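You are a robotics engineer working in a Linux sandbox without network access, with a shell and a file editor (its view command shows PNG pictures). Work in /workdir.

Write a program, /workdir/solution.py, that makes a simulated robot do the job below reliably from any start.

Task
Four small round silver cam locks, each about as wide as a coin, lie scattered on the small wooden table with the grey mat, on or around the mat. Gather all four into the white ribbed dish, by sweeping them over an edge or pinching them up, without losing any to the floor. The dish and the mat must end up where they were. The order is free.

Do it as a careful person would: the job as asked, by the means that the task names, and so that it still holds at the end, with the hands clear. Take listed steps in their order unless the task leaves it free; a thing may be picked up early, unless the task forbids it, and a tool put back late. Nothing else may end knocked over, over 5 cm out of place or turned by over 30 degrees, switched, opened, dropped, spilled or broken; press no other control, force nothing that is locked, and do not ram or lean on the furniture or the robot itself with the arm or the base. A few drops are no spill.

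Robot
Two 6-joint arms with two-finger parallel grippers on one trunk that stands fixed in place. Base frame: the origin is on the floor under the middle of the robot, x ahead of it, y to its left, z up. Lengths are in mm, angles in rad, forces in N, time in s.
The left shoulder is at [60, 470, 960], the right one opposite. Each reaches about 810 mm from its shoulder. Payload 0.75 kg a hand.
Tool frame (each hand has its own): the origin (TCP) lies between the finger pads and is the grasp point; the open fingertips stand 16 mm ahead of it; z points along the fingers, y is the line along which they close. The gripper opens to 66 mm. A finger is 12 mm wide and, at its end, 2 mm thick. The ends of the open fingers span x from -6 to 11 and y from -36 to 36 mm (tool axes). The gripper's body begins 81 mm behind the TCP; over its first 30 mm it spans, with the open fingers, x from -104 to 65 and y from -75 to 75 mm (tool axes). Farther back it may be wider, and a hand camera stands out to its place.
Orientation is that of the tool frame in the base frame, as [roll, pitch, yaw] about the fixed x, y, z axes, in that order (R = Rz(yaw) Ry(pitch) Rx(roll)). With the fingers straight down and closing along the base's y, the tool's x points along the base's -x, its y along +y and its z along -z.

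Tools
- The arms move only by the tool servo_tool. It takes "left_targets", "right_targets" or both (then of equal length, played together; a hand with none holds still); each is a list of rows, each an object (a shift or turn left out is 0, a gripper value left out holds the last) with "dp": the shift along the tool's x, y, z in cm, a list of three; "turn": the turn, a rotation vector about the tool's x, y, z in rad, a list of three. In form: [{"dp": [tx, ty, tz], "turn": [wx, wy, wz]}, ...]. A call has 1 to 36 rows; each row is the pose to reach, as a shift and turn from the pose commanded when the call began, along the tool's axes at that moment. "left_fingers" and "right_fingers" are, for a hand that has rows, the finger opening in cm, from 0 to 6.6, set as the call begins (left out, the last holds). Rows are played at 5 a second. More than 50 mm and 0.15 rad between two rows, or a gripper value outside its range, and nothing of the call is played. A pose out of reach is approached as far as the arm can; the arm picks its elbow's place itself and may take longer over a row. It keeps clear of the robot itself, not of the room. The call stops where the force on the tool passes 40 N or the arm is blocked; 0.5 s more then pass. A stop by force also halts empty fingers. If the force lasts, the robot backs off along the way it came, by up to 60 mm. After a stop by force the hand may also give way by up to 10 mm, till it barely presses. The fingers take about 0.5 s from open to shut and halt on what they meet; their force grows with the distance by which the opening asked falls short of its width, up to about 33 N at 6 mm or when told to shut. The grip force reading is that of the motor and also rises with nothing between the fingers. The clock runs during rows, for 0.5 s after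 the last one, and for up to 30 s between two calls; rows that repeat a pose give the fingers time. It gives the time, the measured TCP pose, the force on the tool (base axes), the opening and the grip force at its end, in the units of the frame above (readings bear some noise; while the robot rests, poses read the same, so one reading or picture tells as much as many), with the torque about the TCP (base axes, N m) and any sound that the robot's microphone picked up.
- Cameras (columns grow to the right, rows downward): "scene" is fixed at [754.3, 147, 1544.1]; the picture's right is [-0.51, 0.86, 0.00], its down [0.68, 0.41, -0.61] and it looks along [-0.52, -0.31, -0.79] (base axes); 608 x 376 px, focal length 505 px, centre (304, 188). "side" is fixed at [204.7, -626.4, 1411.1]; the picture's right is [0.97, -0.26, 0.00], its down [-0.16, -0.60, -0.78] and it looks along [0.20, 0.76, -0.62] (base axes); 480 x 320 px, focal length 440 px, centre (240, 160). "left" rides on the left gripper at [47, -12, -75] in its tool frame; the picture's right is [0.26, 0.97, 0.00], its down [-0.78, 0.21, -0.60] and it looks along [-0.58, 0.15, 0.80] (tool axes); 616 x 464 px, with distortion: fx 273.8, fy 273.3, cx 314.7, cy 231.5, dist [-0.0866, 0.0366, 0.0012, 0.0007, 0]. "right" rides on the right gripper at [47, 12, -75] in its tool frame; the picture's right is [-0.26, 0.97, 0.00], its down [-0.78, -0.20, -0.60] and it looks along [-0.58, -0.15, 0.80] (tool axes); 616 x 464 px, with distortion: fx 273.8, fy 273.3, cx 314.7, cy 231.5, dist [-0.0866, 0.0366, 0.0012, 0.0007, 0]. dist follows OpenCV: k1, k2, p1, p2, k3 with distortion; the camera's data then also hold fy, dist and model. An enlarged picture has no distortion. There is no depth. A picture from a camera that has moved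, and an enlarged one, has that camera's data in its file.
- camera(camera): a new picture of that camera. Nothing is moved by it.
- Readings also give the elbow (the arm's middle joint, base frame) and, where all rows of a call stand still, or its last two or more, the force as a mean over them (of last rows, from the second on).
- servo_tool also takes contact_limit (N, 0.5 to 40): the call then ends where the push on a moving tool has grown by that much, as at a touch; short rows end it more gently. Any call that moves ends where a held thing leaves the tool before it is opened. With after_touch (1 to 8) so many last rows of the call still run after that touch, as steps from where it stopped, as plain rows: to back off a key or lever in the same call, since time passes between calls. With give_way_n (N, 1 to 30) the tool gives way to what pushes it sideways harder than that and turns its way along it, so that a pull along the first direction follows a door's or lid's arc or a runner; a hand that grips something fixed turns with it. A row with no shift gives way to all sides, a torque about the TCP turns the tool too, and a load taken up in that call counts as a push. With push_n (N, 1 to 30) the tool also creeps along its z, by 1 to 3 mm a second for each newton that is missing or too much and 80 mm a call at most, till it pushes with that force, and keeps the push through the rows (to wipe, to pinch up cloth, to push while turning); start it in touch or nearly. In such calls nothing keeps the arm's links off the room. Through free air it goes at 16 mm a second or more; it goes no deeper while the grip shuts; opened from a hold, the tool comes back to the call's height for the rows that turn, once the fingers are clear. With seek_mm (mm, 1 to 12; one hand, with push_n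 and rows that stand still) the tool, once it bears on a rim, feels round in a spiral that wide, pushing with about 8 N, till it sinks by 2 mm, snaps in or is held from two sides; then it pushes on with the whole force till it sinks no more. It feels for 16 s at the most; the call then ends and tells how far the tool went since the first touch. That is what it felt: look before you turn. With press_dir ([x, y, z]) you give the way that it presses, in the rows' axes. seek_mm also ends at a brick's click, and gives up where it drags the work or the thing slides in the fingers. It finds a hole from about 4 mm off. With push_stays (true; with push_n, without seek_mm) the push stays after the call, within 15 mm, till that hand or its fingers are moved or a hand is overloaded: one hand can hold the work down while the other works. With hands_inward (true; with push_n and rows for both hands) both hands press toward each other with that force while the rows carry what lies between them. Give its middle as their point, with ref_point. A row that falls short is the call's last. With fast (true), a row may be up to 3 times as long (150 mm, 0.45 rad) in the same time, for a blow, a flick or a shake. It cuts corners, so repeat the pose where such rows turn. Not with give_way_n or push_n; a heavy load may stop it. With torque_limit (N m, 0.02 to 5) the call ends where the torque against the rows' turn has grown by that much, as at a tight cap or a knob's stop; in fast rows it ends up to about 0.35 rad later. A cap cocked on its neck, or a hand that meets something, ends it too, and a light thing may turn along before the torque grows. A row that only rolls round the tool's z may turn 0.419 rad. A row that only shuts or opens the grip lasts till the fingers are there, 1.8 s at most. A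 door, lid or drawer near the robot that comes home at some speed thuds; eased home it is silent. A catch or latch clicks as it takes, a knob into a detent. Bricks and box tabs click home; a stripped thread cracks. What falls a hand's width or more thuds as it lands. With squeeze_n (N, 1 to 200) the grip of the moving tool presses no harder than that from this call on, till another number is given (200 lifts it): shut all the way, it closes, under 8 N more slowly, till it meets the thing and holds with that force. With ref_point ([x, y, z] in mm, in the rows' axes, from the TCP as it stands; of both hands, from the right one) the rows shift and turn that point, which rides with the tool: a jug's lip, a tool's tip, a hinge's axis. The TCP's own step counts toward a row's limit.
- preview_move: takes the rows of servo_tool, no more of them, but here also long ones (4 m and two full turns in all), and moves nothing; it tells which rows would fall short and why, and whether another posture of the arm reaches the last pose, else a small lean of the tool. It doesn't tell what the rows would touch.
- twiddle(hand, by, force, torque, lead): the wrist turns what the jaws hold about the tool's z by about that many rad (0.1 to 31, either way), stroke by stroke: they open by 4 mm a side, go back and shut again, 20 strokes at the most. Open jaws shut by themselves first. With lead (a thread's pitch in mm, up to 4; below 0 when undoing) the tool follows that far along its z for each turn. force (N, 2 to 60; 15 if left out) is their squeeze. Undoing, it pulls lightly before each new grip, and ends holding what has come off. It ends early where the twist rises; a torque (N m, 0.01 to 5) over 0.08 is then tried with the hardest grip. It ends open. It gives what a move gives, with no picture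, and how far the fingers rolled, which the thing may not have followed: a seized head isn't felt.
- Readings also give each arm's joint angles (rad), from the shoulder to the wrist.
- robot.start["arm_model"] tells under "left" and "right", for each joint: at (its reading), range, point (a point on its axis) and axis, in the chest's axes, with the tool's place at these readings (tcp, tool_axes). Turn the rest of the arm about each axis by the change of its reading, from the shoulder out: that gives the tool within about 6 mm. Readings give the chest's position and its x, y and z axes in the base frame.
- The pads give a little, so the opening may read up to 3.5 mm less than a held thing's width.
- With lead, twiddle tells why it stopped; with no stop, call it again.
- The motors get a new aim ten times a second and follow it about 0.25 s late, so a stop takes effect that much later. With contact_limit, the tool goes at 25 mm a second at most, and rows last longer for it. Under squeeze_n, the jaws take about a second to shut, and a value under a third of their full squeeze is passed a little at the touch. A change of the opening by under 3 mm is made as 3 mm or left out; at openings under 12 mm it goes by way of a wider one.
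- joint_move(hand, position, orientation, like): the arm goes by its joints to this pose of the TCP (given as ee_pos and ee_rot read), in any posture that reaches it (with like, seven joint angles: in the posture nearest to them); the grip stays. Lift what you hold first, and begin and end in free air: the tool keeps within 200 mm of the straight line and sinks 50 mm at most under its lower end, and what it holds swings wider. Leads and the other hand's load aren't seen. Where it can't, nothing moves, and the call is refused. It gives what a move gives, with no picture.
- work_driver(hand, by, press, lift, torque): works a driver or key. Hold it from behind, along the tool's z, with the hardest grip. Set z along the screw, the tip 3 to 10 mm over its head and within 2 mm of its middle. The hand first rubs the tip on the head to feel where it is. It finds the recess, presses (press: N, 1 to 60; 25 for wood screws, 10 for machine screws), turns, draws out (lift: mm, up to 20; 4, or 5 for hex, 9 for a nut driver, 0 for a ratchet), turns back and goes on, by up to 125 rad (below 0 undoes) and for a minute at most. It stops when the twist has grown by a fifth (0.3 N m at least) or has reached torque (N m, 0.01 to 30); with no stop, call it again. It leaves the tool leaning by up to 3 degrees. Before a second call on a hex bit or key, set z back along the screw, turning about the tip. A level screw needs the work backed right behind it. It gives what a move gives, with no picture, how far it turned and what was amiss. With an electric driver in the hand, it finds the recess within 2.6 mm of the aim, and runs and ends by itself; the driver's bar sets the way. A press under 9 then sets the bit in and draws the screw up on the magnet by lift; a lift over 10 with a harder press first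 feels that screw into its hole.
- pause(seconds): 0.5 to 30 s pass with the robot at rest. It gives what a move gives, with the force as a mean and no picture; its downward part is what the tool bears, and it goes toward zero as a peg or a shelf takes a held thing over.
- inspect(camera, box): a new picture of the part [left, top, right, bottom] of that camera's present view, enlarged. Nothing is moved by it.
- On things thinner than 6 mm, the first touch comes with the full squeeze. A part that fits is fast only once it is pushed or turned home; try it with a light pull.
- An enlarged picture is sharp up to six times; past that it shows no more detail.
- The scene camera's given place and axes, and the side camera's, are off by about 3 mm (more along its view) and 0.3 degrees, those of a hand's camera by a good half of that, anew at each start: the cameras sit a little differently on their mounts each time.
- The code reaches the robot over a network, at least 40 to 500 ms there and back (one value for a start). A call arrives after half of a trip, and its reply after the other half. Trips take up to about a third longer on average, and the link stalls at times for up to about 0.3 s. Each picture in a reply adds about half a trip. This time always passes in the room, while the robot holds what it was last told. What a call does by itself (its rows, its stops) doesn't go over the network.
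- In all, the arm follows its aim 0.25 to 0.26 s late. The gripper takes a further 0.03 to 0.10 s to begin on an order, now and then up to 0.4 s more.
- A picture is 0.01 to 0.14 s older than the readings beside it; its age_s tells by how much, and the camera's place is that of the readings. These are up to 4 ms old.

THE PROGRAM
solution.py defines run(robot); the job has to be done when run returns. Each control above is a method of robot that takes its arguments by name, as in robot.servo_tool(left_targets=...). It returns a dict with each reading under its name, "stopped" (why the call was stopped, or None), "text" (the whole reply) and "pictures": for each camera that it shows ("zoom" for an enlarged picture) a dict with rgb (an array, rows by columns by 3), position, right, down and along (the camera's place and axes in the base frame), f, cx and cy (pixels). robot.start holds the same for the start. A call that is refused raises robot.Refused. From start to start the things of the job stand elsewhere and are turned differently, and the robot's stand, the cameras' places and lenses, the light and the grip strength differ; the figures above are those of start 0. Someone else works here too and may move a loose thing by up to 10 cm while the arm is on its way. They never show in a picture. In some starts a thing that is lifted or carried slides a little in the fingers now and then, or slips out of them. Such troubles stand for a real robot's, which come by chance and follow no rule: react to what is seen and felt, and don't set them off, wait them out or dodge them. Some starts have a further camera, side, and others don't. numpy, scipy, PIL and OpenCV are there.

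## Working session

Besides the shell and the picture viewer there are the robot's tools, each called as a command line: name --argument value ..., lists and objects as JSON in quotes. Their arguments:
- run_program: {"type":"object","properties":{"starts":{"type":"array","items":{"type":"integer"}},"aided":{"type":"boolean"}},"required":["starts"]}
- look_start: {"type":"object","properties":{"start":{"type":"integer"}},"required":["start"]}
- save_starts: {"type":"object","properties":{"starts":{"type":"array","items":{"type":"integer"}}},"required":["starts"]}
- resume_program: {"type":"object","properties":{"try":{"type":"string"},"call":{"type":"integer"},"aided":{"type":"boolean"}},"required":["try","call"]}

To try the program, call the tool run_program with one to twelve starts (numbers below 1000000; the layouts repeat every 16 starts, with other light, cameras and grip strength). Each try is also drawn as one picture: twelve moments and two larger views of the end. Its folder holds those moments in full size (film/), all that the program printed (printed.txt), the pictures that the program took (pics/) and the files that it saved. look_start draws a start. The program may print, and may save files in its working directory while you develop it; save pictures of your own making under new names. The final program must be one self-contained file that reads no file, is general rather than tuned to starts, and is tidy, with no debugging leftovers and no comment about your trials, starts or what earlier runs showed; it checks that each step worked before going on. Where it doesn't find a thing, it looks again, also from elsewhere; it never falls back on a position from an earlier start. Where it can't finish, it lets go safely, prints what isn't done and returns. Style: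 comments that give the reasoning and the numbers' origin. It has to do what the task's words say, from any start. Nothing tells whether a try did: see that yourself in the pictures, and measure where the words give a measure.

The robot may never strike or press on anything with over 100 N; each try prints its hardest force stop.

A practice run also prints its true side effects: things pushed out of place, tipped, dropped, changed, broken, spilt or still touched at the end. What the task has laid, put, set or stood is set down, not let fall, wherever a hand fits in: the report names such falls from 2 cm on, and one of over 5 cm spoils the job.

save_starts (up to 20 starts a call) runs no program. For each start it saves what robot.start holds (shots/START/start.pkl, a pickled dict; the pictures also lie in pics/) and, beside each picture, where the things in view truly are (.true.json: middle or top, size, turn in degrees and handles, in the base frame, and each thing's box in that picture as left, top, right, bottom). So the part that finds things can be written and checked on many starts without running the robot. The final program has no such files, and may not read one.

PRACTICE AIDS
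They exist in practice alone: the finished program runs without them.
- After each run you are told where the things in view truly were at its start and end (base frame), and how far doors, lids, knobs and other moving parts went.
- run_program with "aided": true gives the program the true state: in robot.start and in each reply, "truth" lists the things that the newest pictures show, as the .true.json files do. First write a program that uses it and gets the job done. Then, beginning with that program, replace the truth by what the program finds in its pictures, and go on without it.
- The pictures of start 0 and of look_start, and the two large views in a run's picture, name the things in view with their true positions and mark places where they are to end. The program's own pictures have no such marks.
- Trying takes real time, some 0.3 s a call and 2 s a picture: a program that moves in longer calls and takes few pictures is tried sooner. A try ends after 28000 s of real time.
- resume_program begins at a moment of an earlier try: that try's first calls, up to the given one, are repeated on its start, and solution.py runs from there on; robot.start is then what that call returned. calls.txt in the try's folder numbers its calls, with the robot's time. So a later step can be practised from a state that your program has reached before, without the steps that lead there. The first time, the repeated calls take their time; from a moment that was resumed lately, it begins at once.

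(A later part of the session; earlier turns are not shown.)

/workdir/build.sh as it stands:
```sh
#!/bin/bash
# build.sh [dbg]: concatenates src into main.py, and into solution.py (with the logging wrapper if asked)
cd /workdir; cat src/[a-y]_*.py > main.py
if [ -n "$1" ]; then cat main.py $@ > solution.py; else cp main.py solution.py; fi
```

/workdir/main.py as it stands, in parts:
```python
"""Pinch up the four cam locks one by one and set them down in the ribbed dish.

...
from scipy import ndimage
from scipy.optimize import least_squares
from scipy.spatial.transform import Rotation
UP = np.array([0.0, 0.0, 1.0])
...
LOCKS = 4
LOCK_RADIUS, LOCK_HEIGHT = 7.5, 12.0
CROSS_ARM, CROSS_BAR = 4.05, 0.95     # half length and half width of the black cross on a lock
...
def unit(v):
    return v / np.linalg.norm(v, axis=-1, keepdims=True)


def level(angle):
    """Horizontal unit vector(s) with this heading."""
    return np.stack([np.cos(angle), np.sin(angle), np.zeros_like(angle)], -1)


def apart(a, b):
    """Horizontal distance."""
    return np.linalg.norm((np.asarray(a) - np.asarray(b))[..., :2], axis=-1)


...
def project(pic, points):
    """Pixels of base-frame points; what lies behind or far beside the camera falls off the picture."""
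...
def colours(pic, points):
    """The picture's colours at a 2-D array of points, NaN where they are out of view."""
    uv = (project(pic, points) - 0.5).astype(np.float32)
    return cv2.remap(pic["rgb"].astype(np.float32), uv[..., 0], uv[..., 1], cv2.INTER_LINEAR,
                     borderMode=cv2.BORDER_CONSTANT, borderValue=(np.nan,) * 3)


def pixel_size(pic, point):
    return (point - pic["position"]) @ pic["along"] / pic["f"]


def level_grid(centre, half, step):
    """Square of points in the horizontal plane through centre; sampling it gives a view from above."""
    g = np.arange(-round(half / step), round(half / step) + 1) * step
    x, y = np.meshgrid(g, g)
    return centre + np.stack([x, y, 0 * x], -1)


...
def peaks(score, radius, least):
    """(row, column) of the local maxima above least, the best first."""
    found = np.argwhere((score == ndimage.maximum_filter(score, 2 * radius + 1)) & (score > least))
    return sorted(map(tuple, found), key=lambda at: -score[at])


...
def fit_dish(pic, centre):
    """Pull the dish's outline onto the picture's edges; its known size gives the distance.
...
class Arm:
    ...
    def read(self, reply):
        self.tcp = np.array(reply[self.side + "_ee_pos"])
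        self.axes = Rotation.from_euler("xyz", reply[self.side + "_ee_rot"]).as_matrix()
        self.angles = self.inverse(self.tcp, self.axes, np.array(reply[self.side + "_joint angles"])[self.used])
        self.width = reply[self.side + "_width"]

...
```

View /workdir/v/m.png

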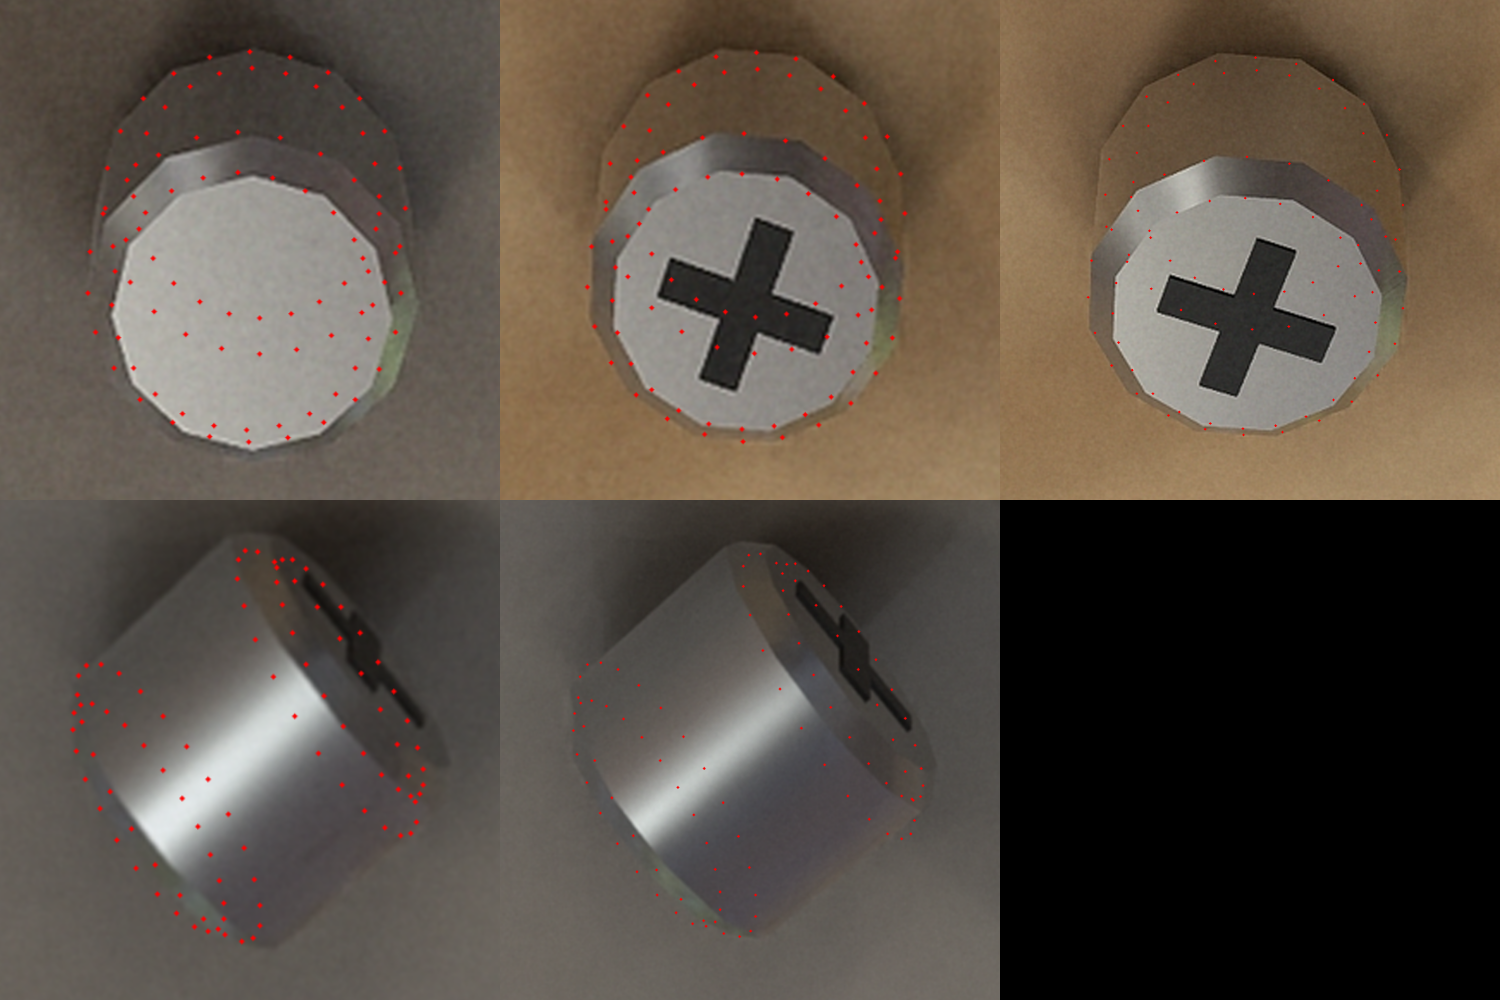

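```bash
cd /workdir && cat > src/c_outline.py <<'E'


def edge_field(rgb, sigma):
    """Sharp edges as complex numbers: twice their direction, and a length that levels off at 1.

    Polished metal may be lighter or darker than its ground, so an edge's sign is dropped.
    Soft shadows are taken out as what a wider blur leaves.
    """
    seen = np.isfinite(rgb[..., 0])
    nearest = ndimage.distance_transform_edt(~seen, return_distances=False, return_indices=True)
    shade = np.log(rgb[tuple(nearest)] + 10)
    gy, gx = np.gradient(cv2.GaussianBlur(shade, (0, 0), sigma) - cv2.GaussianBlur(shade, (0, 0), 3 * sigma), axis=(0, 1))
    power = (gx ** 2 + gy ** 2).sum(-1)
    return ((gx + 1j * gy) ** 2).sum(-1) / (power + 4 * np.median(power[seen]) + 1e-9) * seen


def lock_edges(axis, sight, across):
    """A lock's visible edges as complex places across the line of sight, and their weights."""
    def flat(points):
        return points @ across / (1 + points @ sight / (sight @ sight))
    near = axis if axis @ sight < 0 else -axis
    beside = unit(np.cross(near, sight + 1e-3))
    angle = np.linspace(0, 2 * np.pi, 73)[:, None]
    out = np.cos(angle) * beside + np.sin(angle) * np.cross(near, beside)
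    end, shoulder = near * LOCK_HEIGHT / 2, near * (LOCK_HEIGHT / 2 - CHAMFER)
    along = np.linspace(-1, 1, 15)[:, None] * shoulder
    lines = [(end + (LOCK_RADIUS - CHAMFER) * out, near + 0 * out), (shoulder + LOCK_RADIUS * out, out + near),
             (-shoulder + LOCK_RADIUS * out, out), (-end + (LOCK_RADIUS - CHAMFER) * out, out - near),
             (along + LOCK_RADIUS * beside, near + 0 * along), (along - LOCK_RADIUS * beside, near + 0 * along)]
    places = np.concatenate([flat(points[1:] + points[:-1]) / 2 * 0 + flat((points[1:] + points[:-1]) / 2) for points, _ in lines])
    steps = np.concatenate([np.diff(flat(points)) * (facing[1:] @ sight < 0) for points, facing in lines])
    return places, -steps.conj() ** 2 / (abs(steps) + 1e-9) / abs(steps).sum()


def fit_outline(pic, middle, reach):
    """The lock within reach of this point, standing or lying, by its edges: (match, middle, axis)."""
    step = 0.2
    sight = middle - pic["position"]
    right = unit(np.cross(sight, pic["down"]))
    across = right + 1j * np.cross(unit(sight), right)
    half = round((reach + 12) / step)
    plane = step * (np.arange(-half, half) + 1j * np.arange(-half, half)[:, None])
    rgb = colours(pic, middle + (plane[..., None] * across.conj()).real)
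    if np.isfinite(rgb).mean() < 0.5:
        return 0.0, middle, UP
    field = edge_field(rgb, max(0.25, 0.8 * pixel_size(pic, middle)) / step)
    spectrum, starts = np.fft.fft2(field), []
    for heading in [None, *np.arange(18) * np.pi / 18]:
        places, weights = lock_edges(UP if heading is None else level(heading), sight, across)
        for size in (0.95, 1.0, 1.05):
            pattern = np.zeros_like(field)
            np.add.at(pattern, tuple(np.round(part * size / step).astype(int) for part in (places.imag, places.real)), weights.conj())
            score = np.fft.ifft2(spectrum * np.fft.fft2(pattern).conj()).real * (abs(plane) <= reach)
            starts.append((score.max(), plane.flat[score.argmax()], size, heading))
    _, place, size, heading = max(starts, key=lambda start: start[0])

    def axis(m):
        return UP if heading is None else level(heading + m[3] / 8)

    def misfit(m):
        places, weights = lock_edges(axis(m), sight, across)
        at = (place + m[0] + 1j * m[1] + (size + m[2] / 8) * places) / step
        return -(ndimage.map_coordinates(field, [at.imag + half, at.real + half], order=1) @ weights).real

    fit = minimize(misfit, np.zeros(4), method="Nelder-Mead",
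                   options={"initial_simplex": np.vstack([np.zeros(4), 0.25 * np.eye(4)]), "xatol": 0.02, "fatol": 0.002})
    sight = sight + ((place + fit.x[0] + 1j * fit.x[1]) * across.conj()).real
    return -fit.fun, pic["position"] + sight / (size + fit.x[2] / 8), axis(fit.x)
E
sed -i 's/flat(points\[1:\] + points\[:-1\]) \/ 2 \* 0 + //' src/c_outline.py
sed -i 's/from scipy.optimize import least_squares/from scipy.optimize import least_squares, minimize/; s/^LOCK_RADIUS, LOCK_HEIGHT = 7.5, 12.0/LOCK_RADIUS, LOCK_HEIGHT, CHAMFER = 7.4, 12.0, 1.2/' src/a_head.py; ./build.sh
cat > t5.py <<'E'
import pickle,glob,time,sys
from main import *
from PIL import Image
np.set_printoptions(suppress=True,linewidth=200,precision=1)
E=[]
for f in sorted(glob.glob('runs/00[78]*/log.pkl')):
    L=pickle.load(open(f,'rb'))
    for i,e in enumerate(L):
        if e[0]!='inspect' or e[1]['camera'] in('scene','side') or i+1>=len(L): continue
        pic=e[2]['pictures']['zoom']
        if L[i+1][0]=='note' and L[i+1][1][0]=='lock':
            ref=L[i+1][1][3]; t=time.time()
            s2,p2,ax=fit_outline(pic,ref+np.random.uniform(-2,2,3),6)
            d=np.linalg.norm(ref-pic['position']); v=unit(ref-pic['position']); er=p2-ref
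            print(f[5:16],'d %.0f'%d,'score %.2f'%(s2),'up' if ax[2] else 'LYING','along %.1f across %.1f'%(er@v,np.linalg.norm(er-v*(er@v))),'%.2fs'%(time.time()-t)); E.append((er@v,s2))
        if L[i-1][0]=='note' and L[i-1][1][0]=='target' and L[i-1][1][1][2]>700:
            ref=L[i-1][1][1]; s,p,ax=fit_outline(pic,ref,14);  print('  target',ref,'%.2f'%(s),p-ref,ax)
print(np.mean(E,0),np.std(E,0))
E
python3 t5.py
```

```text
007_start1/ d 155 score 0.69 up along 1.9 across 0.1 0.04s
007_start1/ d 155 score 0.67 up along -0.0 across 0.1 0.04s
007_start1/ d 116 score 0.71 up along 1.1 across 0.1 0.04s
007_start1/ d 157 score 0.70 up along 3.3 across 0.3 0.04s
007_start1/ d 116 score 0.74 up along -0.7 across 0.2 0.04s
007_start1/ d 156 score 0.75 up along 0.4 across 0.0 0.04s
007_start1/ d 115 score 0.73 up along 2.3 across 0.4 0.04s
007_start1/ d 159 score 0.78 up along -1.7 across 0.3 0.04s
007_start1/ d 114 score 0.82 up along -3.2 across 0.2 0.04s
008_start19 d 163 score 0.84 up along -0.1 across 0.1 0.04s
008_start19 d 112 score 0.82 up along -0.7 across 0.2 0.04s
008_start19 d 160 score 0.81 up along 0.1 across 0.1 0.04s
008_start19 d 113 score 0.83 up along -0.3 across 0.1 0.04s
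008_start19 d 161 score 0.83 up along 0.9 across 0.1 0.04s
008_start19 d 113 score 0.80 up along -1.1 across 0.1 0.04s
008_start19 d 161 score 0.79 up along 0.2 across 0.2 0.04s
008_start19 d 112 score 0.82 up along -0.7 across 0.2 0.04s
008_start22 d 159 score 0.75 up along 0.3 across 0.1 0.04s
008_start22 d 114 score 0.72 up along -0.2 across 0.2 0.04s
008_start22 d 157 score 0.72 up along 0.3 across 0.1 0.04s
008_start22 d 114 score 0.72 up along -0.1 across 0.2 0.04s
008_start22 d 159 score 0.72 up along 1.1 across 0.2 0.04s
008_start22 d 113 score 0.75 up along -0.0 across 0.1 0.04s
008_start22 d 157 score 0.70 up along -0.6 across 0.2 0.04s
008_start22 d 112 score 0.72 up along -0.1 across 0.2 0.04s
  target [459.  62. 794.] 0.74 [-4.5 -1.4  1.4] [0. 0. 1.]
  target [459.  62. 794.] 0.18 [ -3.9 -12.2   6.5] [0.7 0.8 0. ]
  target [377. 168. 786.] 0.82 [-4.1 -2.3  1.3] [0. 0. 1.]
  target [377. 168. 786.] 0.79 [-2.4 -0.7  0.6] [0. 0. 1.]
  target [424.  34. 796.] 0.61 [ 5.4  5.3 -9.5] [-1.   0.2  0. ]
  target [424.  34. 796.] 0.56 [-0.1  6.5 -6.3] [-1.   0.2  0. ]
008_start37 d 165 score 0.76 up along -0.3 across 0.2 0.05s
008_start37 d 111 score 0.83 up along -0.9 across 0.1 0.04s
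008_start37 d 168 score 0.81 up along -1.2 across 0.1 0.04s
008_start37 d 116 score 0.83 up along -1.0 across 0.1 0.04s
008_start44 d 166 score 0.71 up along -0.6 across 0.1 0.04s
008_start44 d 112 score 0.68 up along -3.9 across 0.5 0.04s
008_start44 d 165 score 0.69 up along -0.3 across 0.6 0.04s
008_start44 d 113 score 0.69 up along -1.1 across 0.3 0.04s
008_start44 d 166 score 0.69 up along -3.1 across 0.2 0.05s
008_start44 d 111 score 0.74 up along -1.7 across 0.2 0.04s
008_start44 d 166 score 0.68 up along -5.4 across 0.2 0.05s
008_start44 d 112 score 0.69 up along -0.6 across 0.2 0.04s
  target [434. 202. 786.] 0.79 [ 5.   1.1 -5. ] [0. 0. 1.]
  target [434. 202. 786.] 0.12 [ -3.4 -12.2   6.8] [0.5 0.9 0. ]
[-0.5  0.7] [1.6 0.1]
```

```bash
cd /workdir && cat > t6.py <<'E'
import pickle,sys
from main import *
from PIL import Image
np.set_printoptions(suppress=True,linewidth=200,precision=1)
def overlay(pic,p2,ax,size=400):
    h=12/pixel_size(pic,p2); k=size/2/h; c=project(pic,p2)
    M=np.array([[k,0,size/2-k*(c[0]-.5)-.5],[0,k,size/2-k*(c[1]-.5)-.5]]); im=cv2.warpAffine(pic['rgb'],M,(size,size),flags=cv2.INTER_CUBIC)
    im=np.clip(im*(110/im.mean()),0,255).astype(np.uint8)
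    sight=p2-pic['position']; right=unit(np.cross(sight,pic['down'])); across=right+1j*np.cross(unit(sight),right)
    pl,w=lock_edges(ax,sight,across)
    for u in project(pic,p2+(pl[abs(w)>0][::2,None]*across.conj()).real): cv2.circle(im,tuple(((u-c)*k+size/2).astype(int).tolist()),1,(255,0,0),-1)
    return im
def sheet(ims,n,f='v/m.png'):
    ims=list(ims)
    while len(ims)%n: ims.append(ims[0]*0)
    Image.fromarray(np.vstack([np.hstack(ims[i:i+n]) for i in range(0,len(ims),n)])).save(f)
if __name__=='__main__':
  ims=[]
  L=pickle.load(open('runs/008_start22/log.pkl','rb'))
  for i,e in enumerate(L):
    if e[0]=='inspect' and L[i-1][0]=='note' and L[i-1][1][0]=='target':
        pic=e[2]['pictures']['zoom']; ref=L[i-1][1][1]; s,p,ax=fit_outline(pic,ref,14)
        if s>.4: ims.append(overlay(pic,p,ax,480))
  sheet(ims[2:],3)
E
python3 t6.py
```

```text
(no output)
```

View /workdir/v/m.png

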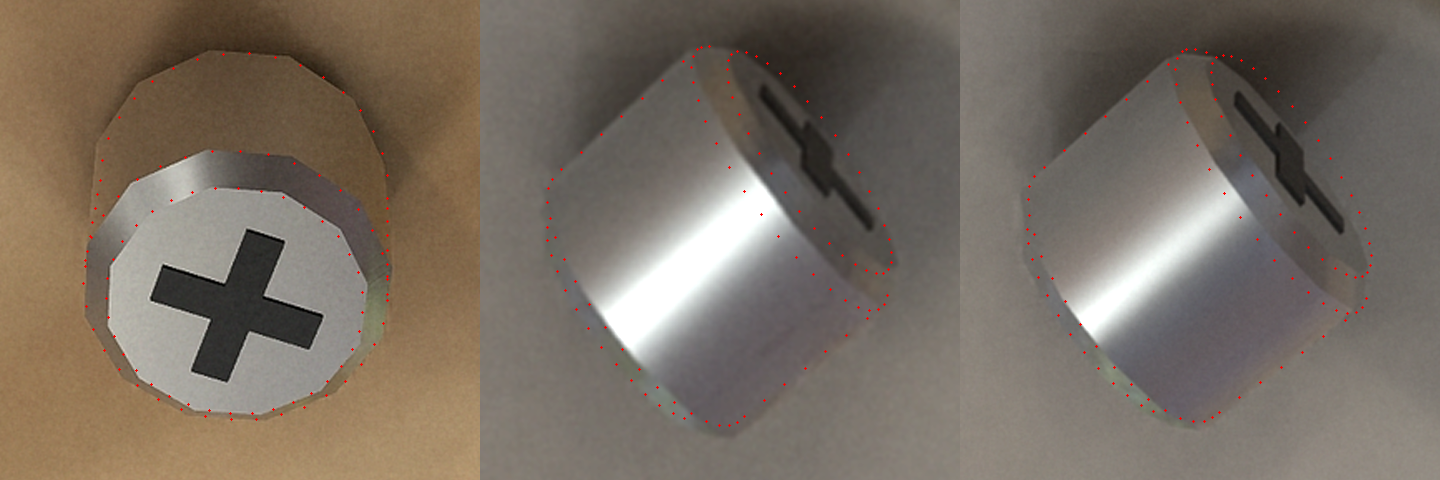

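```bash
cd /workdir && python3 - <<'E'
s=open('src/c_outline.py').read()
a=s.index("    spectrum, starts = np.fft.fft2(field), []")
s=s[:a]+'''    spectrum, starts = np.fft.fft2(field), []
    for axis in [UP, *level(np.arange(18) * np.pi / 18)]:
        places, weights = lock_edges(axis, sight, across)
        for size in (0.95, 1.0, 1.05):
            pattern = np.zeros_like(field)
            rows, columns = (np.round(part * size / step).astype(int) for part in (places.imag, places.real))
            np.add.at(pattern, (rows, columns), weights.conj())
            score = np.fft.ifft2(spectrum * np.fft.fft2(pattern).conj()).real * (abs(plane) <= reach)
            starts.append((score.max(), plane.flat[score.argmax()], size, axis))

    def refine(place, size, axis):
        """Mend place and size, and the axis too, since the camera's lean is some degrees off."""
        def pose(m):
            turn = Rotation.from_rotvec((m[3] * across.real + m[4] * across.imag + m[5] * unit(sight)) / 5)
            return place + m[0] + 1j * m[1], size + m[2] / 8, turn.apply(axis)

        def misfit(m):
            at, scale, leaning = pose(m)
            places, weights = lock_edges(leaning, sight, across)
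            at = (at + scale * places) / step
            return 0.03 * m[3:] @ m[3:] - (ndimage.map_coordinates(field, [at.imag + half, at.real + half], order=1) @ weights).real

        fit = minimize(misfit, np.zeros(6), method="Nelder-Mead",
                       options={"initial_simplex": 0.3 * np.eye(7, 6, -1), "xatol": 0.03, "fatol": 0.002})
        at, scale, leaning = pose(fit.x)
        return -fit.fun, pic["position"] + (sight + (at * across.conj()).real) / scale, leaning

    starts.sort(key=lambda start: -start[0])
    return max((refine(*start[1:]) for start in starts[:3]), key=lambda fit: fit[0])
'''
open('src/c_outline.py','w').write(s)
E
./build.sh; sed -i "s/'up' if ax\[2\] else 'LYING'/np.round(np.degrees(ax[:2]))/" t5.py; python3 t5.py; python3 t6.py
```

```text
007_start1/ d 155 score 0.72 [-1. -1.] along 0.8 across 0.2 0.08s
007_start1/ d 155 score 0.69 [-1. -2.] along -0.1 across 0.1 0.08s
007_start1/ d 116 score 0.74 [-1. -1.] along 1.3 across 0.1 0.08s
007_start1/ d 157 score 0.74 [-1. -2.] along 1.8 across 0.2 0.10s
007_start1/ d 116 score 0.80 [-1. -2.] along -0.0 across 0.1 0.08s
007_start1/ d 156 score 0.77 [-1. -1.] along 0.5 across 0.1 0.08s
007_start1/ d 115 score 0.77 [-2. -0.] along -0.4 across 0.1 0.07s
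007_start1/ d 159 score 0.80 [-1.  0.] along -2.3 across 0.1 0.08s
007_start1/ d 114 score 0.83 [-2.  0.] along -3.3 across 0.1 0.08s
008_start19 d 163 score 0.84 [-1.  1.] along 0.3 across 0.0 0.09s
008_start19 d 112 score 0.84 [-1.  1.] along -1.1 across 0.0 0.08s
008_start19 d 160 score 0.83 [-1.  1.] along 0.1 across 0.0 0.08s
008_start19 d 113 score 0.84 [-1.  1.] along -0.6 across 0.1 0.08s
008_start19 d 161 score 0.84 [-1. -0.] along 0.5 across 0.1 0.09s
008_start19 d 113 score 0.81 [-0. -0.] along -0.6 across 0.2 0.08s
008_start19 d 161 score 0.81 [-1.  1.] along -0.4 across 0.0 0.09s
008_start19 d 112 score 0.83 [-1.  1.] along -0.4 across 0.1 0.07s
008_start22 d 159 score 0.81 [2. 2.] along 0.3 across 0.3 0.09s
008_start22 d 114 score 0.80 [2. 1.] along -0.8 across 0.3 0.08s
008_start22 d 157 score 0.81 [2. 3.] along -0.2 across 0.3 0.10s
008_start22 d 114 score 0.82 [1. 2.] along -0.6 across 0.3 0.08s
008_start22 d 159 score 0.78 [1. 2.] along 1.3 across 0.2 0.08s
008_start22 d 113 score 0.82 [0. 2.] along -0.3 across 0.3 0.09s
008_start22 d 157 score 0.78 [2. 2.] along -0.3 across 0.4 0.10s
008_start22 d 112 score 0.81 [2. 2.] along -0.5 across 0.3 0.09s
  target [459.  62. 794.] 0.79 [-4.7 -1.3  2.1] [0. 0. 1.]
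  target [459.  62. 794.] 0.18 [ -5.5 -10.3  10.7] [0.7 0.7 0. ]
  target [377. 168. 786.] 0.83 [-4.1 -2.3  1.5] [-0.  0.  1.]
  target [377. 168. 786.] 0.82 [-2.7 -0.6  1.3] [-0.  0.  1.]
  target [424.  34. 796.] 0.73 [ 3.1  3.  -4.1] [-1.   0.2 -0.1]
  target [424.  34. 796.] 0.71 [-0.1  6.1 -5.5] [-1.   0.2 -0.1]
008_start37 d 165 score 0.76 [ 1. -0.] along -0.5 across 0.2 0.14s
008_start37 d 111 score 0.84 [ 0. -2.] along -0.8 across 0.2 0.09s
008_start37 d 168 score 0.83 [0. 0.] along -1.2 across 0.1 0.09s
008_start37 d 116 score 0.84 [-0. -1.] along -1.3 across 0.2 0.08s
008_start44 d 166 score 0.77 [-2. -1.] along -0.1 across 0.3 0.10s
008_start44 d 112 score 0.83 [-2. -2.] along -0.6 across 0.4 0.09s
008_start44 d 165 score 0.75 [-2.  0.] along -8.9 across 0.3 0.09s
008_start44 d 113 score 0.81 [-3. -1.] along -1.2 across 0.4 0.07s
008_start44 d 166 score 0.77 [-2. -2.] along 0.5 across 0.4 0.08s
008_start44 d 111 score 0.81 [-1. -3.] along -0.5 across 0.4 0.09s
008_start44 d 166 score 0.81 [-2. -3.] along -0.1 across 0.4 0.08s
008_start44 d 112 score 0.80 [-1. -2.] along -0.7 across 0.4 0.08s
  target [434. 202. 786.] 0.82 [ 5.   1.2 -4.8] [-0. -0.  1.]
  target [434. 202. 786.] 0.12 [ -4.1 -11.4   8.1] [0.5 0.9 0. ]
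[-0.5  0.8] [1.7 0. ]
```

View /workdir/v/m.png

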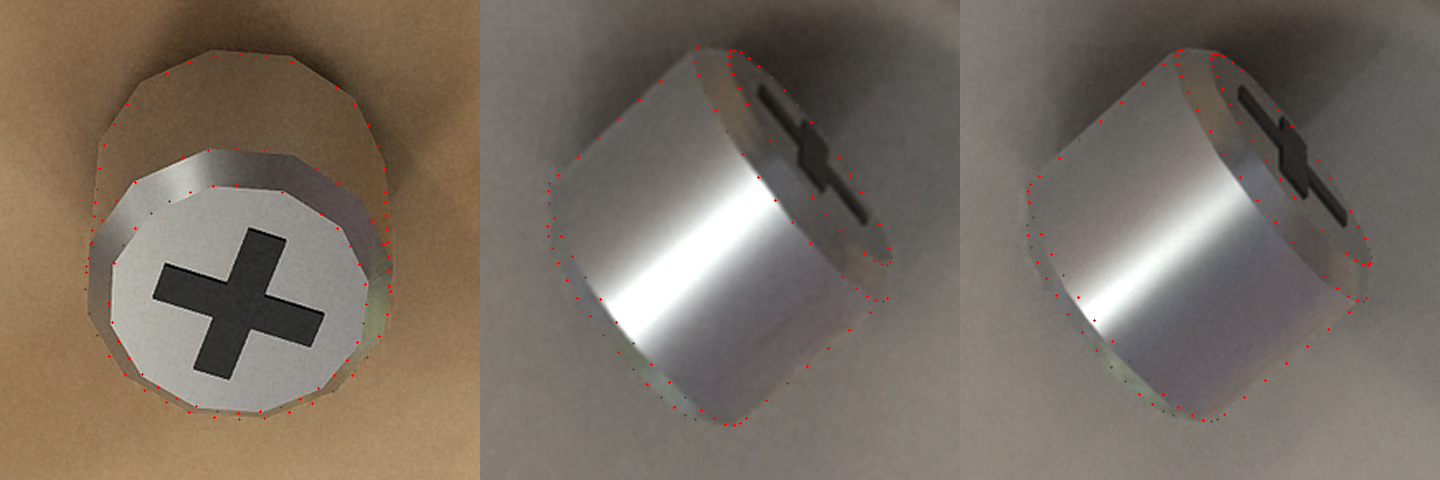

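```bash
cd /workdir && mv src/c_locks.py old_crosses.py && cat >> src/c_outline.py <<'E'


def find_locks(pic, centre, half, least=LOCK_MATCH):
    """The locks near the horizontal plane through centre, as (match, middle, axis), the best first."""
    step = 0.5
    grid = level_grid(centre, half + 10, step)
    rgb = colours(pic, grid)
    if np.isfinite(rgb).mean() < 0.02:
        return []
    field = edge_field(rgb, max(0.4, 0.8 * pixel_size(pic, centre)) / step)
    # Around a lock edges run every way and cancel; along the mat's border or the grain they add up.
    mixed = ndimage.gaussian_filter(abs(field), 9) - abs(ndimage.gaussian_filter(field, 9))
    mixed[abs(grid - centre).max(-1) > half] = 0
    found = []
    for at in peaks(mixed, 12, 0.3)[:10]:
        match, middle, axis = fit_outline(pic, grid[at], 6)
        if match > least:
            found.append((match, middle, axis))
    found.sort(key=lambda lock: -lock[0])
    rays = [unit(middle - pic["position"]) * np.linalg.norm(centre - pic["position"]) for _, middle, _ in found]
    return [lock for i, lock in enumerate(found) if all(np.linalg.norm(rays[i] - ray) > 7 for ray in rays[:i])]


def at_height(pic, point, z):
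    """Where the line of sight to a point crosses this height."""
    sight = point - pic["position"]
    return pic["position"] + sight * (z - pic["position"][2]) / sight[2]
E
sed -i '1,2d' src/c_outline.py; printf '\n\n# ------------------------------------------------------------------------------------------- locks\n\nLOCK_MATCH = 0.5                      # locks match their outline by 0.6 to 0.85, other things by under 0.4\n\n\n' | cat - src/c_outline.py > src/c_locks.py; rm src/c_outline.py; ./build.sh
cat > t7.py <<'E'
import pickle,glob,time,sys
from main import *
from t6 import overlay,sheet
np.set_printoptions(suppress=True,linewidth=200,precision=1)
ims=[]
for f in sorted(glob.glob(sys.argv[1])):
    L=pickle.load(open(f,'rb'))
    for i,e in enumerate(L):
        if e[0]!='inspect': continue
        pic=e[2]['pictures']['zoom']; fixed=e[1]['camera'] in('scene','side')
        if not fixed and not (i+1<len(L) and L[i+1][0]=='note' and L[i+1][1][0]=='dish'): continue
        h,w=pic['rgb'].shape[:2]; ray=pic['along']+pic['right']*(w/2-pic['cx'])/pic['f']+pic['down']*(h/2-pic['cy'])/pic['f']
        c=at_height(pic,pic['position']+ray,794) if fixed else L[i+1][1][2]-30*UP; t=time.time()
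        F=find_locks(pic,c,100 if fixed else 35,0.25); T=[np.array(o['centre']) for o in e[2]['truth'] if o['name']=='cam lock' and abs(np.array(o['centre'])-c).max()<(100 if fixed else 35)]
        o=''
        for m,p,ax in F:
            d=min([np.linalg.norm(at_height(pic,p,t_[2])-t_) for t_ in T]+[99]); o+=' %s%.2f'%('+' if d<9 else 'x',m)
            if (d<9)!=(m>.5) and m>.4 or d<9 and m<.6: ims.append(overlay(pic,p,ax,200)); cv2.putText(ims[-1],'%s %.2f'%(d<9,m),(3,15),0,.5,(255,255,0))
        print(f[5:16],e[1]['camera'],'px %.2f'%pixel_size(pic,c),len(T),o,'%.1fs'%(time.time()-t))
if ims: sheet(ims,7)
E
python3 t7.py 'runs/00[78]*/log.pkl'
```

```text
007_start1/ right px 0.25 0  0.0s
007_start1/ scene px 0.30 1  x0.64 x0.51 x0.43 x0.42 x0.37 x0.32 x0.28 x0.28 0.9s
007_start1/ right px 0.30 1  x0.25 0.3s
007_start1/ scene px 0.30 2  x0.47 +0.41 x0.37 x0.30 x0.30 x0.29 x0.27 x0.26 0.9s
007_start1/ right px 0.29 2  +0.74 x0.27 0.3s
007_start1/ scene px 0.30 3  +0.44 x0.37 x0.37 x0.36 x0.32 x0.31 x0.28 0.9s
007_start1/ right px 0.24 3  +0.81 +0.78 +0.77 0.3s
007_start1/ scene px 0.30 4  x0.41 +0.37 x0.37 x0.32 x0.27 x0.25 0.9s
008_start19 scene px 0.51 2  +0.68 +0.65 x0.49 x0.45 x0.39 x0.29 x0.28 x0.26 x0.25 0.9s
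008_start19 scene px 0.48 1  +0.75 x0.36 x0.33 x0.27 x0.26 1.0s
008_start19 scene px 0.37 0  x0.25 x0.25 0.5s
008_start19 scene px 0.46 0  x0.38 x0.35 0.7s
008_start19 side px 0.60 2  +0.74 +0.68 x0.46 x0.42 x0.26 1.0s
008_start19 side px 0.63 0  x0.70 x0.53 x0.47 x0.47 x0.41 x0.40 x0.35 x0.32 x0.28 x0.28 1.1s
008_start19 side px 0.60 0  x0.31 x0.31 0.9s
008_start19 side px 0.63 0  x0.42 x0.42 x0.40 x0.36 x0.29 x0.28 x0.26 x0.26 1.1s
008_start22 scene px 0.43 3  +0.80 +0.79 +0.66 x0.50 x0.46 x0.45 x0.45 x0.37 0.9s
008_start22 scene px 0.47 2  +0.77 +0.71 x0.38 x0.37 x0.34 x0.30 x0.29 1.0s
008_start22 scene px 0.39 2  +0.75 +0.69 x0.35 0.9s
008_start22 scene px 0.37 0  x0.31 x0.30 0.7s
008_start22 side px 0.61 3  +0.74 +0.72 +0.47 x0.46 x0.45 x0.38 x0.33 x0.29 x0.28 x0.26 1.1s
008_start22 side px 0.63 1  +0.54 x0.46 x0.46 x0.42 x0.42 x0.42 x0.41 x0.39 x0.27 1.0s
008_start22 side px 0.61 0  x0.35 x0.35 x0.34 x0.30 0.6s
008_start22 side px 0.63 0  x0.42 x0.41 x0.38 x0.34 x0.34 x0.31 x0.30 x0.28 1.1s
008_start44 scene px 0.35 3  +0.83 +0.77 +0.72 x0.27 0.9s
008_start44 scene px 0.37 1  +0.81 x0.35 x0.33 0.9s
008_start44 scene px 0.39 1  +0.76 x0.38 0.9s
008_start44 scene px 0.38 0  x0.41 x0.38 0.8s
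008_start44 side px 0.65 2  x0.76 +0.69 +0.62 x0.33 x0.33 x0.33 x0.30 x0.27 x0.27 x0.26 1.0s
008_start44 side px 0.65 1  +0.69 x0.47 x0.44 x0.42 x0.41 x0.37 x0.36 x0.36 x0.33 1.1s
008_start44 side px 0.57 0  x0.37 x0.37 x0.37 x0.36 x0.33 x0.29 x0.27 x0.27 x0.26 1.0s
008_start44 side px 0.51 0  x0.44 x0.44 x0.42 x0.42 x0.40 x0.40 x0.39 x0.38 x0.38 1.0s
```

View /workdir/v/m.png

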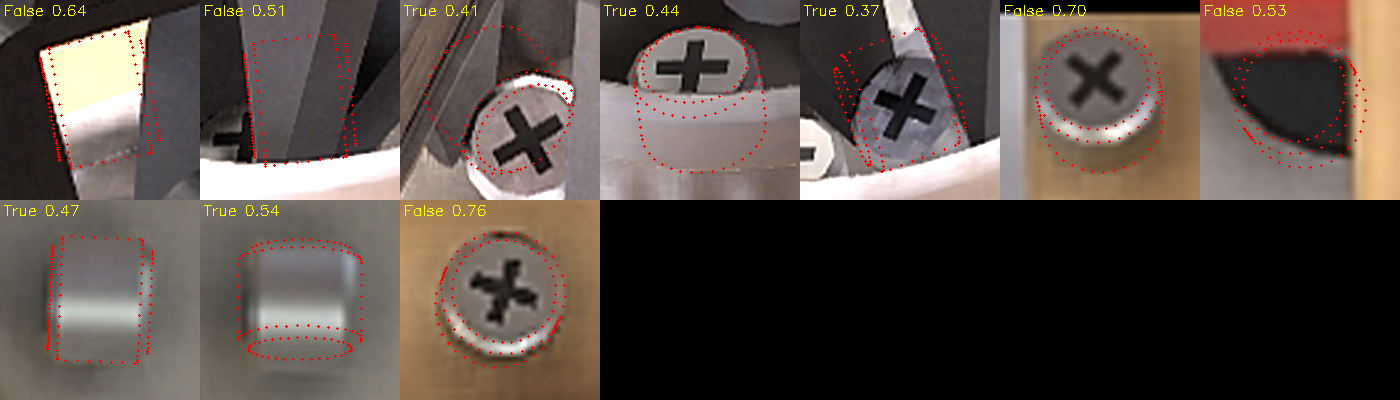

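```bash
cd /workdir && cat > t8.py <<'E'
import pickle,glob,json,time
import main; from main import *
np.set_printoptions(suppress=True,linewidth=200,precision=1)
D=[]
for s in sorted(int(d.split('/')[1]) for d in glob.glob('shots/*')):
    r=pickle.load(open(f'shots/{s}/start.pkl','rb'))
    T=json.load(open(f'shots/{s}/pics/000_scene.true.json'))['things']; d=np.array([o['centre'] for o in T if o['name']=='ramekin'][0])+[0,0,21]
    D+=[(r['pictures'][c],d) for c in('scene','side')]
for R,tube,foot,h in((42.5,2.2,41.5,44),(43,2.2,42,44),(43,2.2,41.5,44),(42.7,2.5,42,44),(42.7,2.2,43,44),(42.5,2.5,42.5,44),(42.5,2.2,42,45),(42.8,2.0,42,45)):
    main.RIM_RADIUS,main.RIM_TUBE,main.DISH_FOOT,main.RIM_HEIGHT=R,tube,foot,h
    E=[]
    for p,d in D:
        c,sh=fit_dish(p,d); v=unit(d-p['position']); up=unit(UP-v*v[2]); E.append(((c-d)@v,(c-d)@up,(c-d)[2],sh*100))
    E=np.array(E); print(R,tube,foot,h,'along,up,z,share',np.median(E,0),E.std(0))
E
python3 t8.py
```

```text
42.5 2.2 41.5 44 along,up,z,share [-11.8  -0.    9.   74.4] [5.  2.6 4.3 6.7]
43 2.2 42 44 along,up,z,share [-1.9  0.   0.8 72. ] [5.8 2.7 5.  6.1]
43 2.2 41.5 44 along,up,z,share [-1.   0.1  0.3 71.2] [6.2 2.7 5.  6.4]
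42.7 2.5 42 44 along,up,z,share [-6.6 -0.3  4.8 81.7] [5.1 2.6 4.3 7.8]
42.7 2.2 43 44 along,up,z,share [-6.2 -0.   4.9 89.4] [3.9 2.7 3.4 7.1]
42.5 2.5 42.5 44 along,up,z,share [-8.9 -0.3  6.2 93.2] [4.2 2.6 3.6 6.2]
42.5 2.2 42 45 along,up,z,share [-10.6  -0.1   8.4  88.5] [4.1 2.6 3.7 7.3]
42.8 2.0 42 45 along,up,z,share [-8.2  0.1  6.6 77.3] [5.1 2.7 4.6 6.8]
```

```bash
cd /workdir && sed -i 's/^for R,tube,foot,h in(.*/for R,tube,foot,h in((42.7,2.5,43.5,44),(42.8,2.5,43.5,44),(42.8,2.7,43.5,44),(42.7,2.5,44,44),(42.8,2.4,44,44),(42.8,2.5,43,45),(42.8,2.5,43.5,45),(42.7,2.6,44.5,43)):/' t8.py && python3 t8.py
```

```text
42.7 2.5 43.5 44 along,up,z,share [-2.7 -0.3  2.  95.1] [3.9 2.7 3.3 5.2]
42.8 2.5 43.5 44 along,up,z,share [-1.4 -0.3  0.9 95.1] [4.  2.7 3.5 5.8]
42.8 2.7 43.5 44 along,up,z,share [-0.4 -0.5 -0.3 95.2] [4.3 2.7 3.8 5. ]
42.7 2.5 44 44 along,up,z,share [-1.1 -0.2  0.5 94.3] [3.6 2.7 3.1 5. ]
42.8 2.4 44 44 along,up,z,share [-0.4 -0.1 -0.  94.7] [3.6 2.7 3.2 5.8]
42.8 2.5 43 45 along,up,z,share [-1.4 -0.3  1.  94.2] [3.9 2.7 3.5 5.5]
42.8 2.5 43.5 45 along,up,z,share [ 0.4 -0.2 -0.2 94.9] [3.6 2.7 3.3 5.4]
42.7 2.6 44.5 43 along,up,z,share [-0.6 -0.3 -0.2 93.8] [3.9 2.7 3.3 5.1]
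```

```bash
cd /workdir && cat > t9.py <<'E'
import pickle,glob,json,time
from main import *
np.set_printoptions(suppress=True,linewidth=200,precision=2)
E=[]
for s in sorted(int(d.split('/')[1]) for d in glob.glob('shots/*')):
    r=pickle.load(open(f'shots/{s}/start.pkl','rb'))
    T=json.load(open(f'shots/{s}/pics/000_scene.true.json'))['things']; d=np.array([o['centre'] for o in T if o['name']=='ramekin'][0]); d[2]=780
    for cam in('scene','side','left','right'):
        g=level_grid(d,450,4); c=colours(r['pictures'][cam],g); q=(c[...,2]+1)/(c[...,0]+1); rel=g-d-(30,160,0); ok=np.isfinite(q)&(c[...,0]>50)
        tab=(abs(rel[...,0]-5)<160)&(abs(rel[...,1]+55)<250); mat=(abs(rel[...,0])<150)&(abs(rel[...,1])<95); 
        w=q[ok&tab&~mat&(apart(g,d)>90)]; m=q[ok&(abs(rel[...,0])<110)&(abs(rel[...,1])<55)]; f=q[ok&((abs(rel[...,0]+90)<260)&(abs(rel[...,1]+55)<360))&~((abs(rel[...,0]-5)<200)&(abs(rel[...,1]+55)<290))]
        if min(len(w),len(m),len(f))>100: E.append((np.median(w),np.percentile(w,80),np.median(m),np.percentile(f,10),np.median(f)))
E=np.array(E); print(len(E)); print(np.percentile(E,[0,5,50,95,100],axis=0)); print(np.percentile(E/E[:,:1],[0,5,50,95,100],axis=0))
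E
python3 t9.py
```

```text
137
[[0.49 0.51 0.68 0.42 0.57]
 [0.55 0.58 0.77 0.62 0.83]
 [0.6  0.63 0.83 0.86 0.9 ]
 [0.64 0.83 0.9  0.95 0.99]
 [0.71 0.99 0.99 1.03 1.08]]
[[1.   1.04 1.31 0.73 1.  ]
 [1.   1.04 1.35 1.06 1.43]
 [1.   1.05 1.39 1.45 1.51]
 [1.   1.35 1.43 1.51 1.59]
 [1.   1.57 1.44 1.59 1.66]]
```

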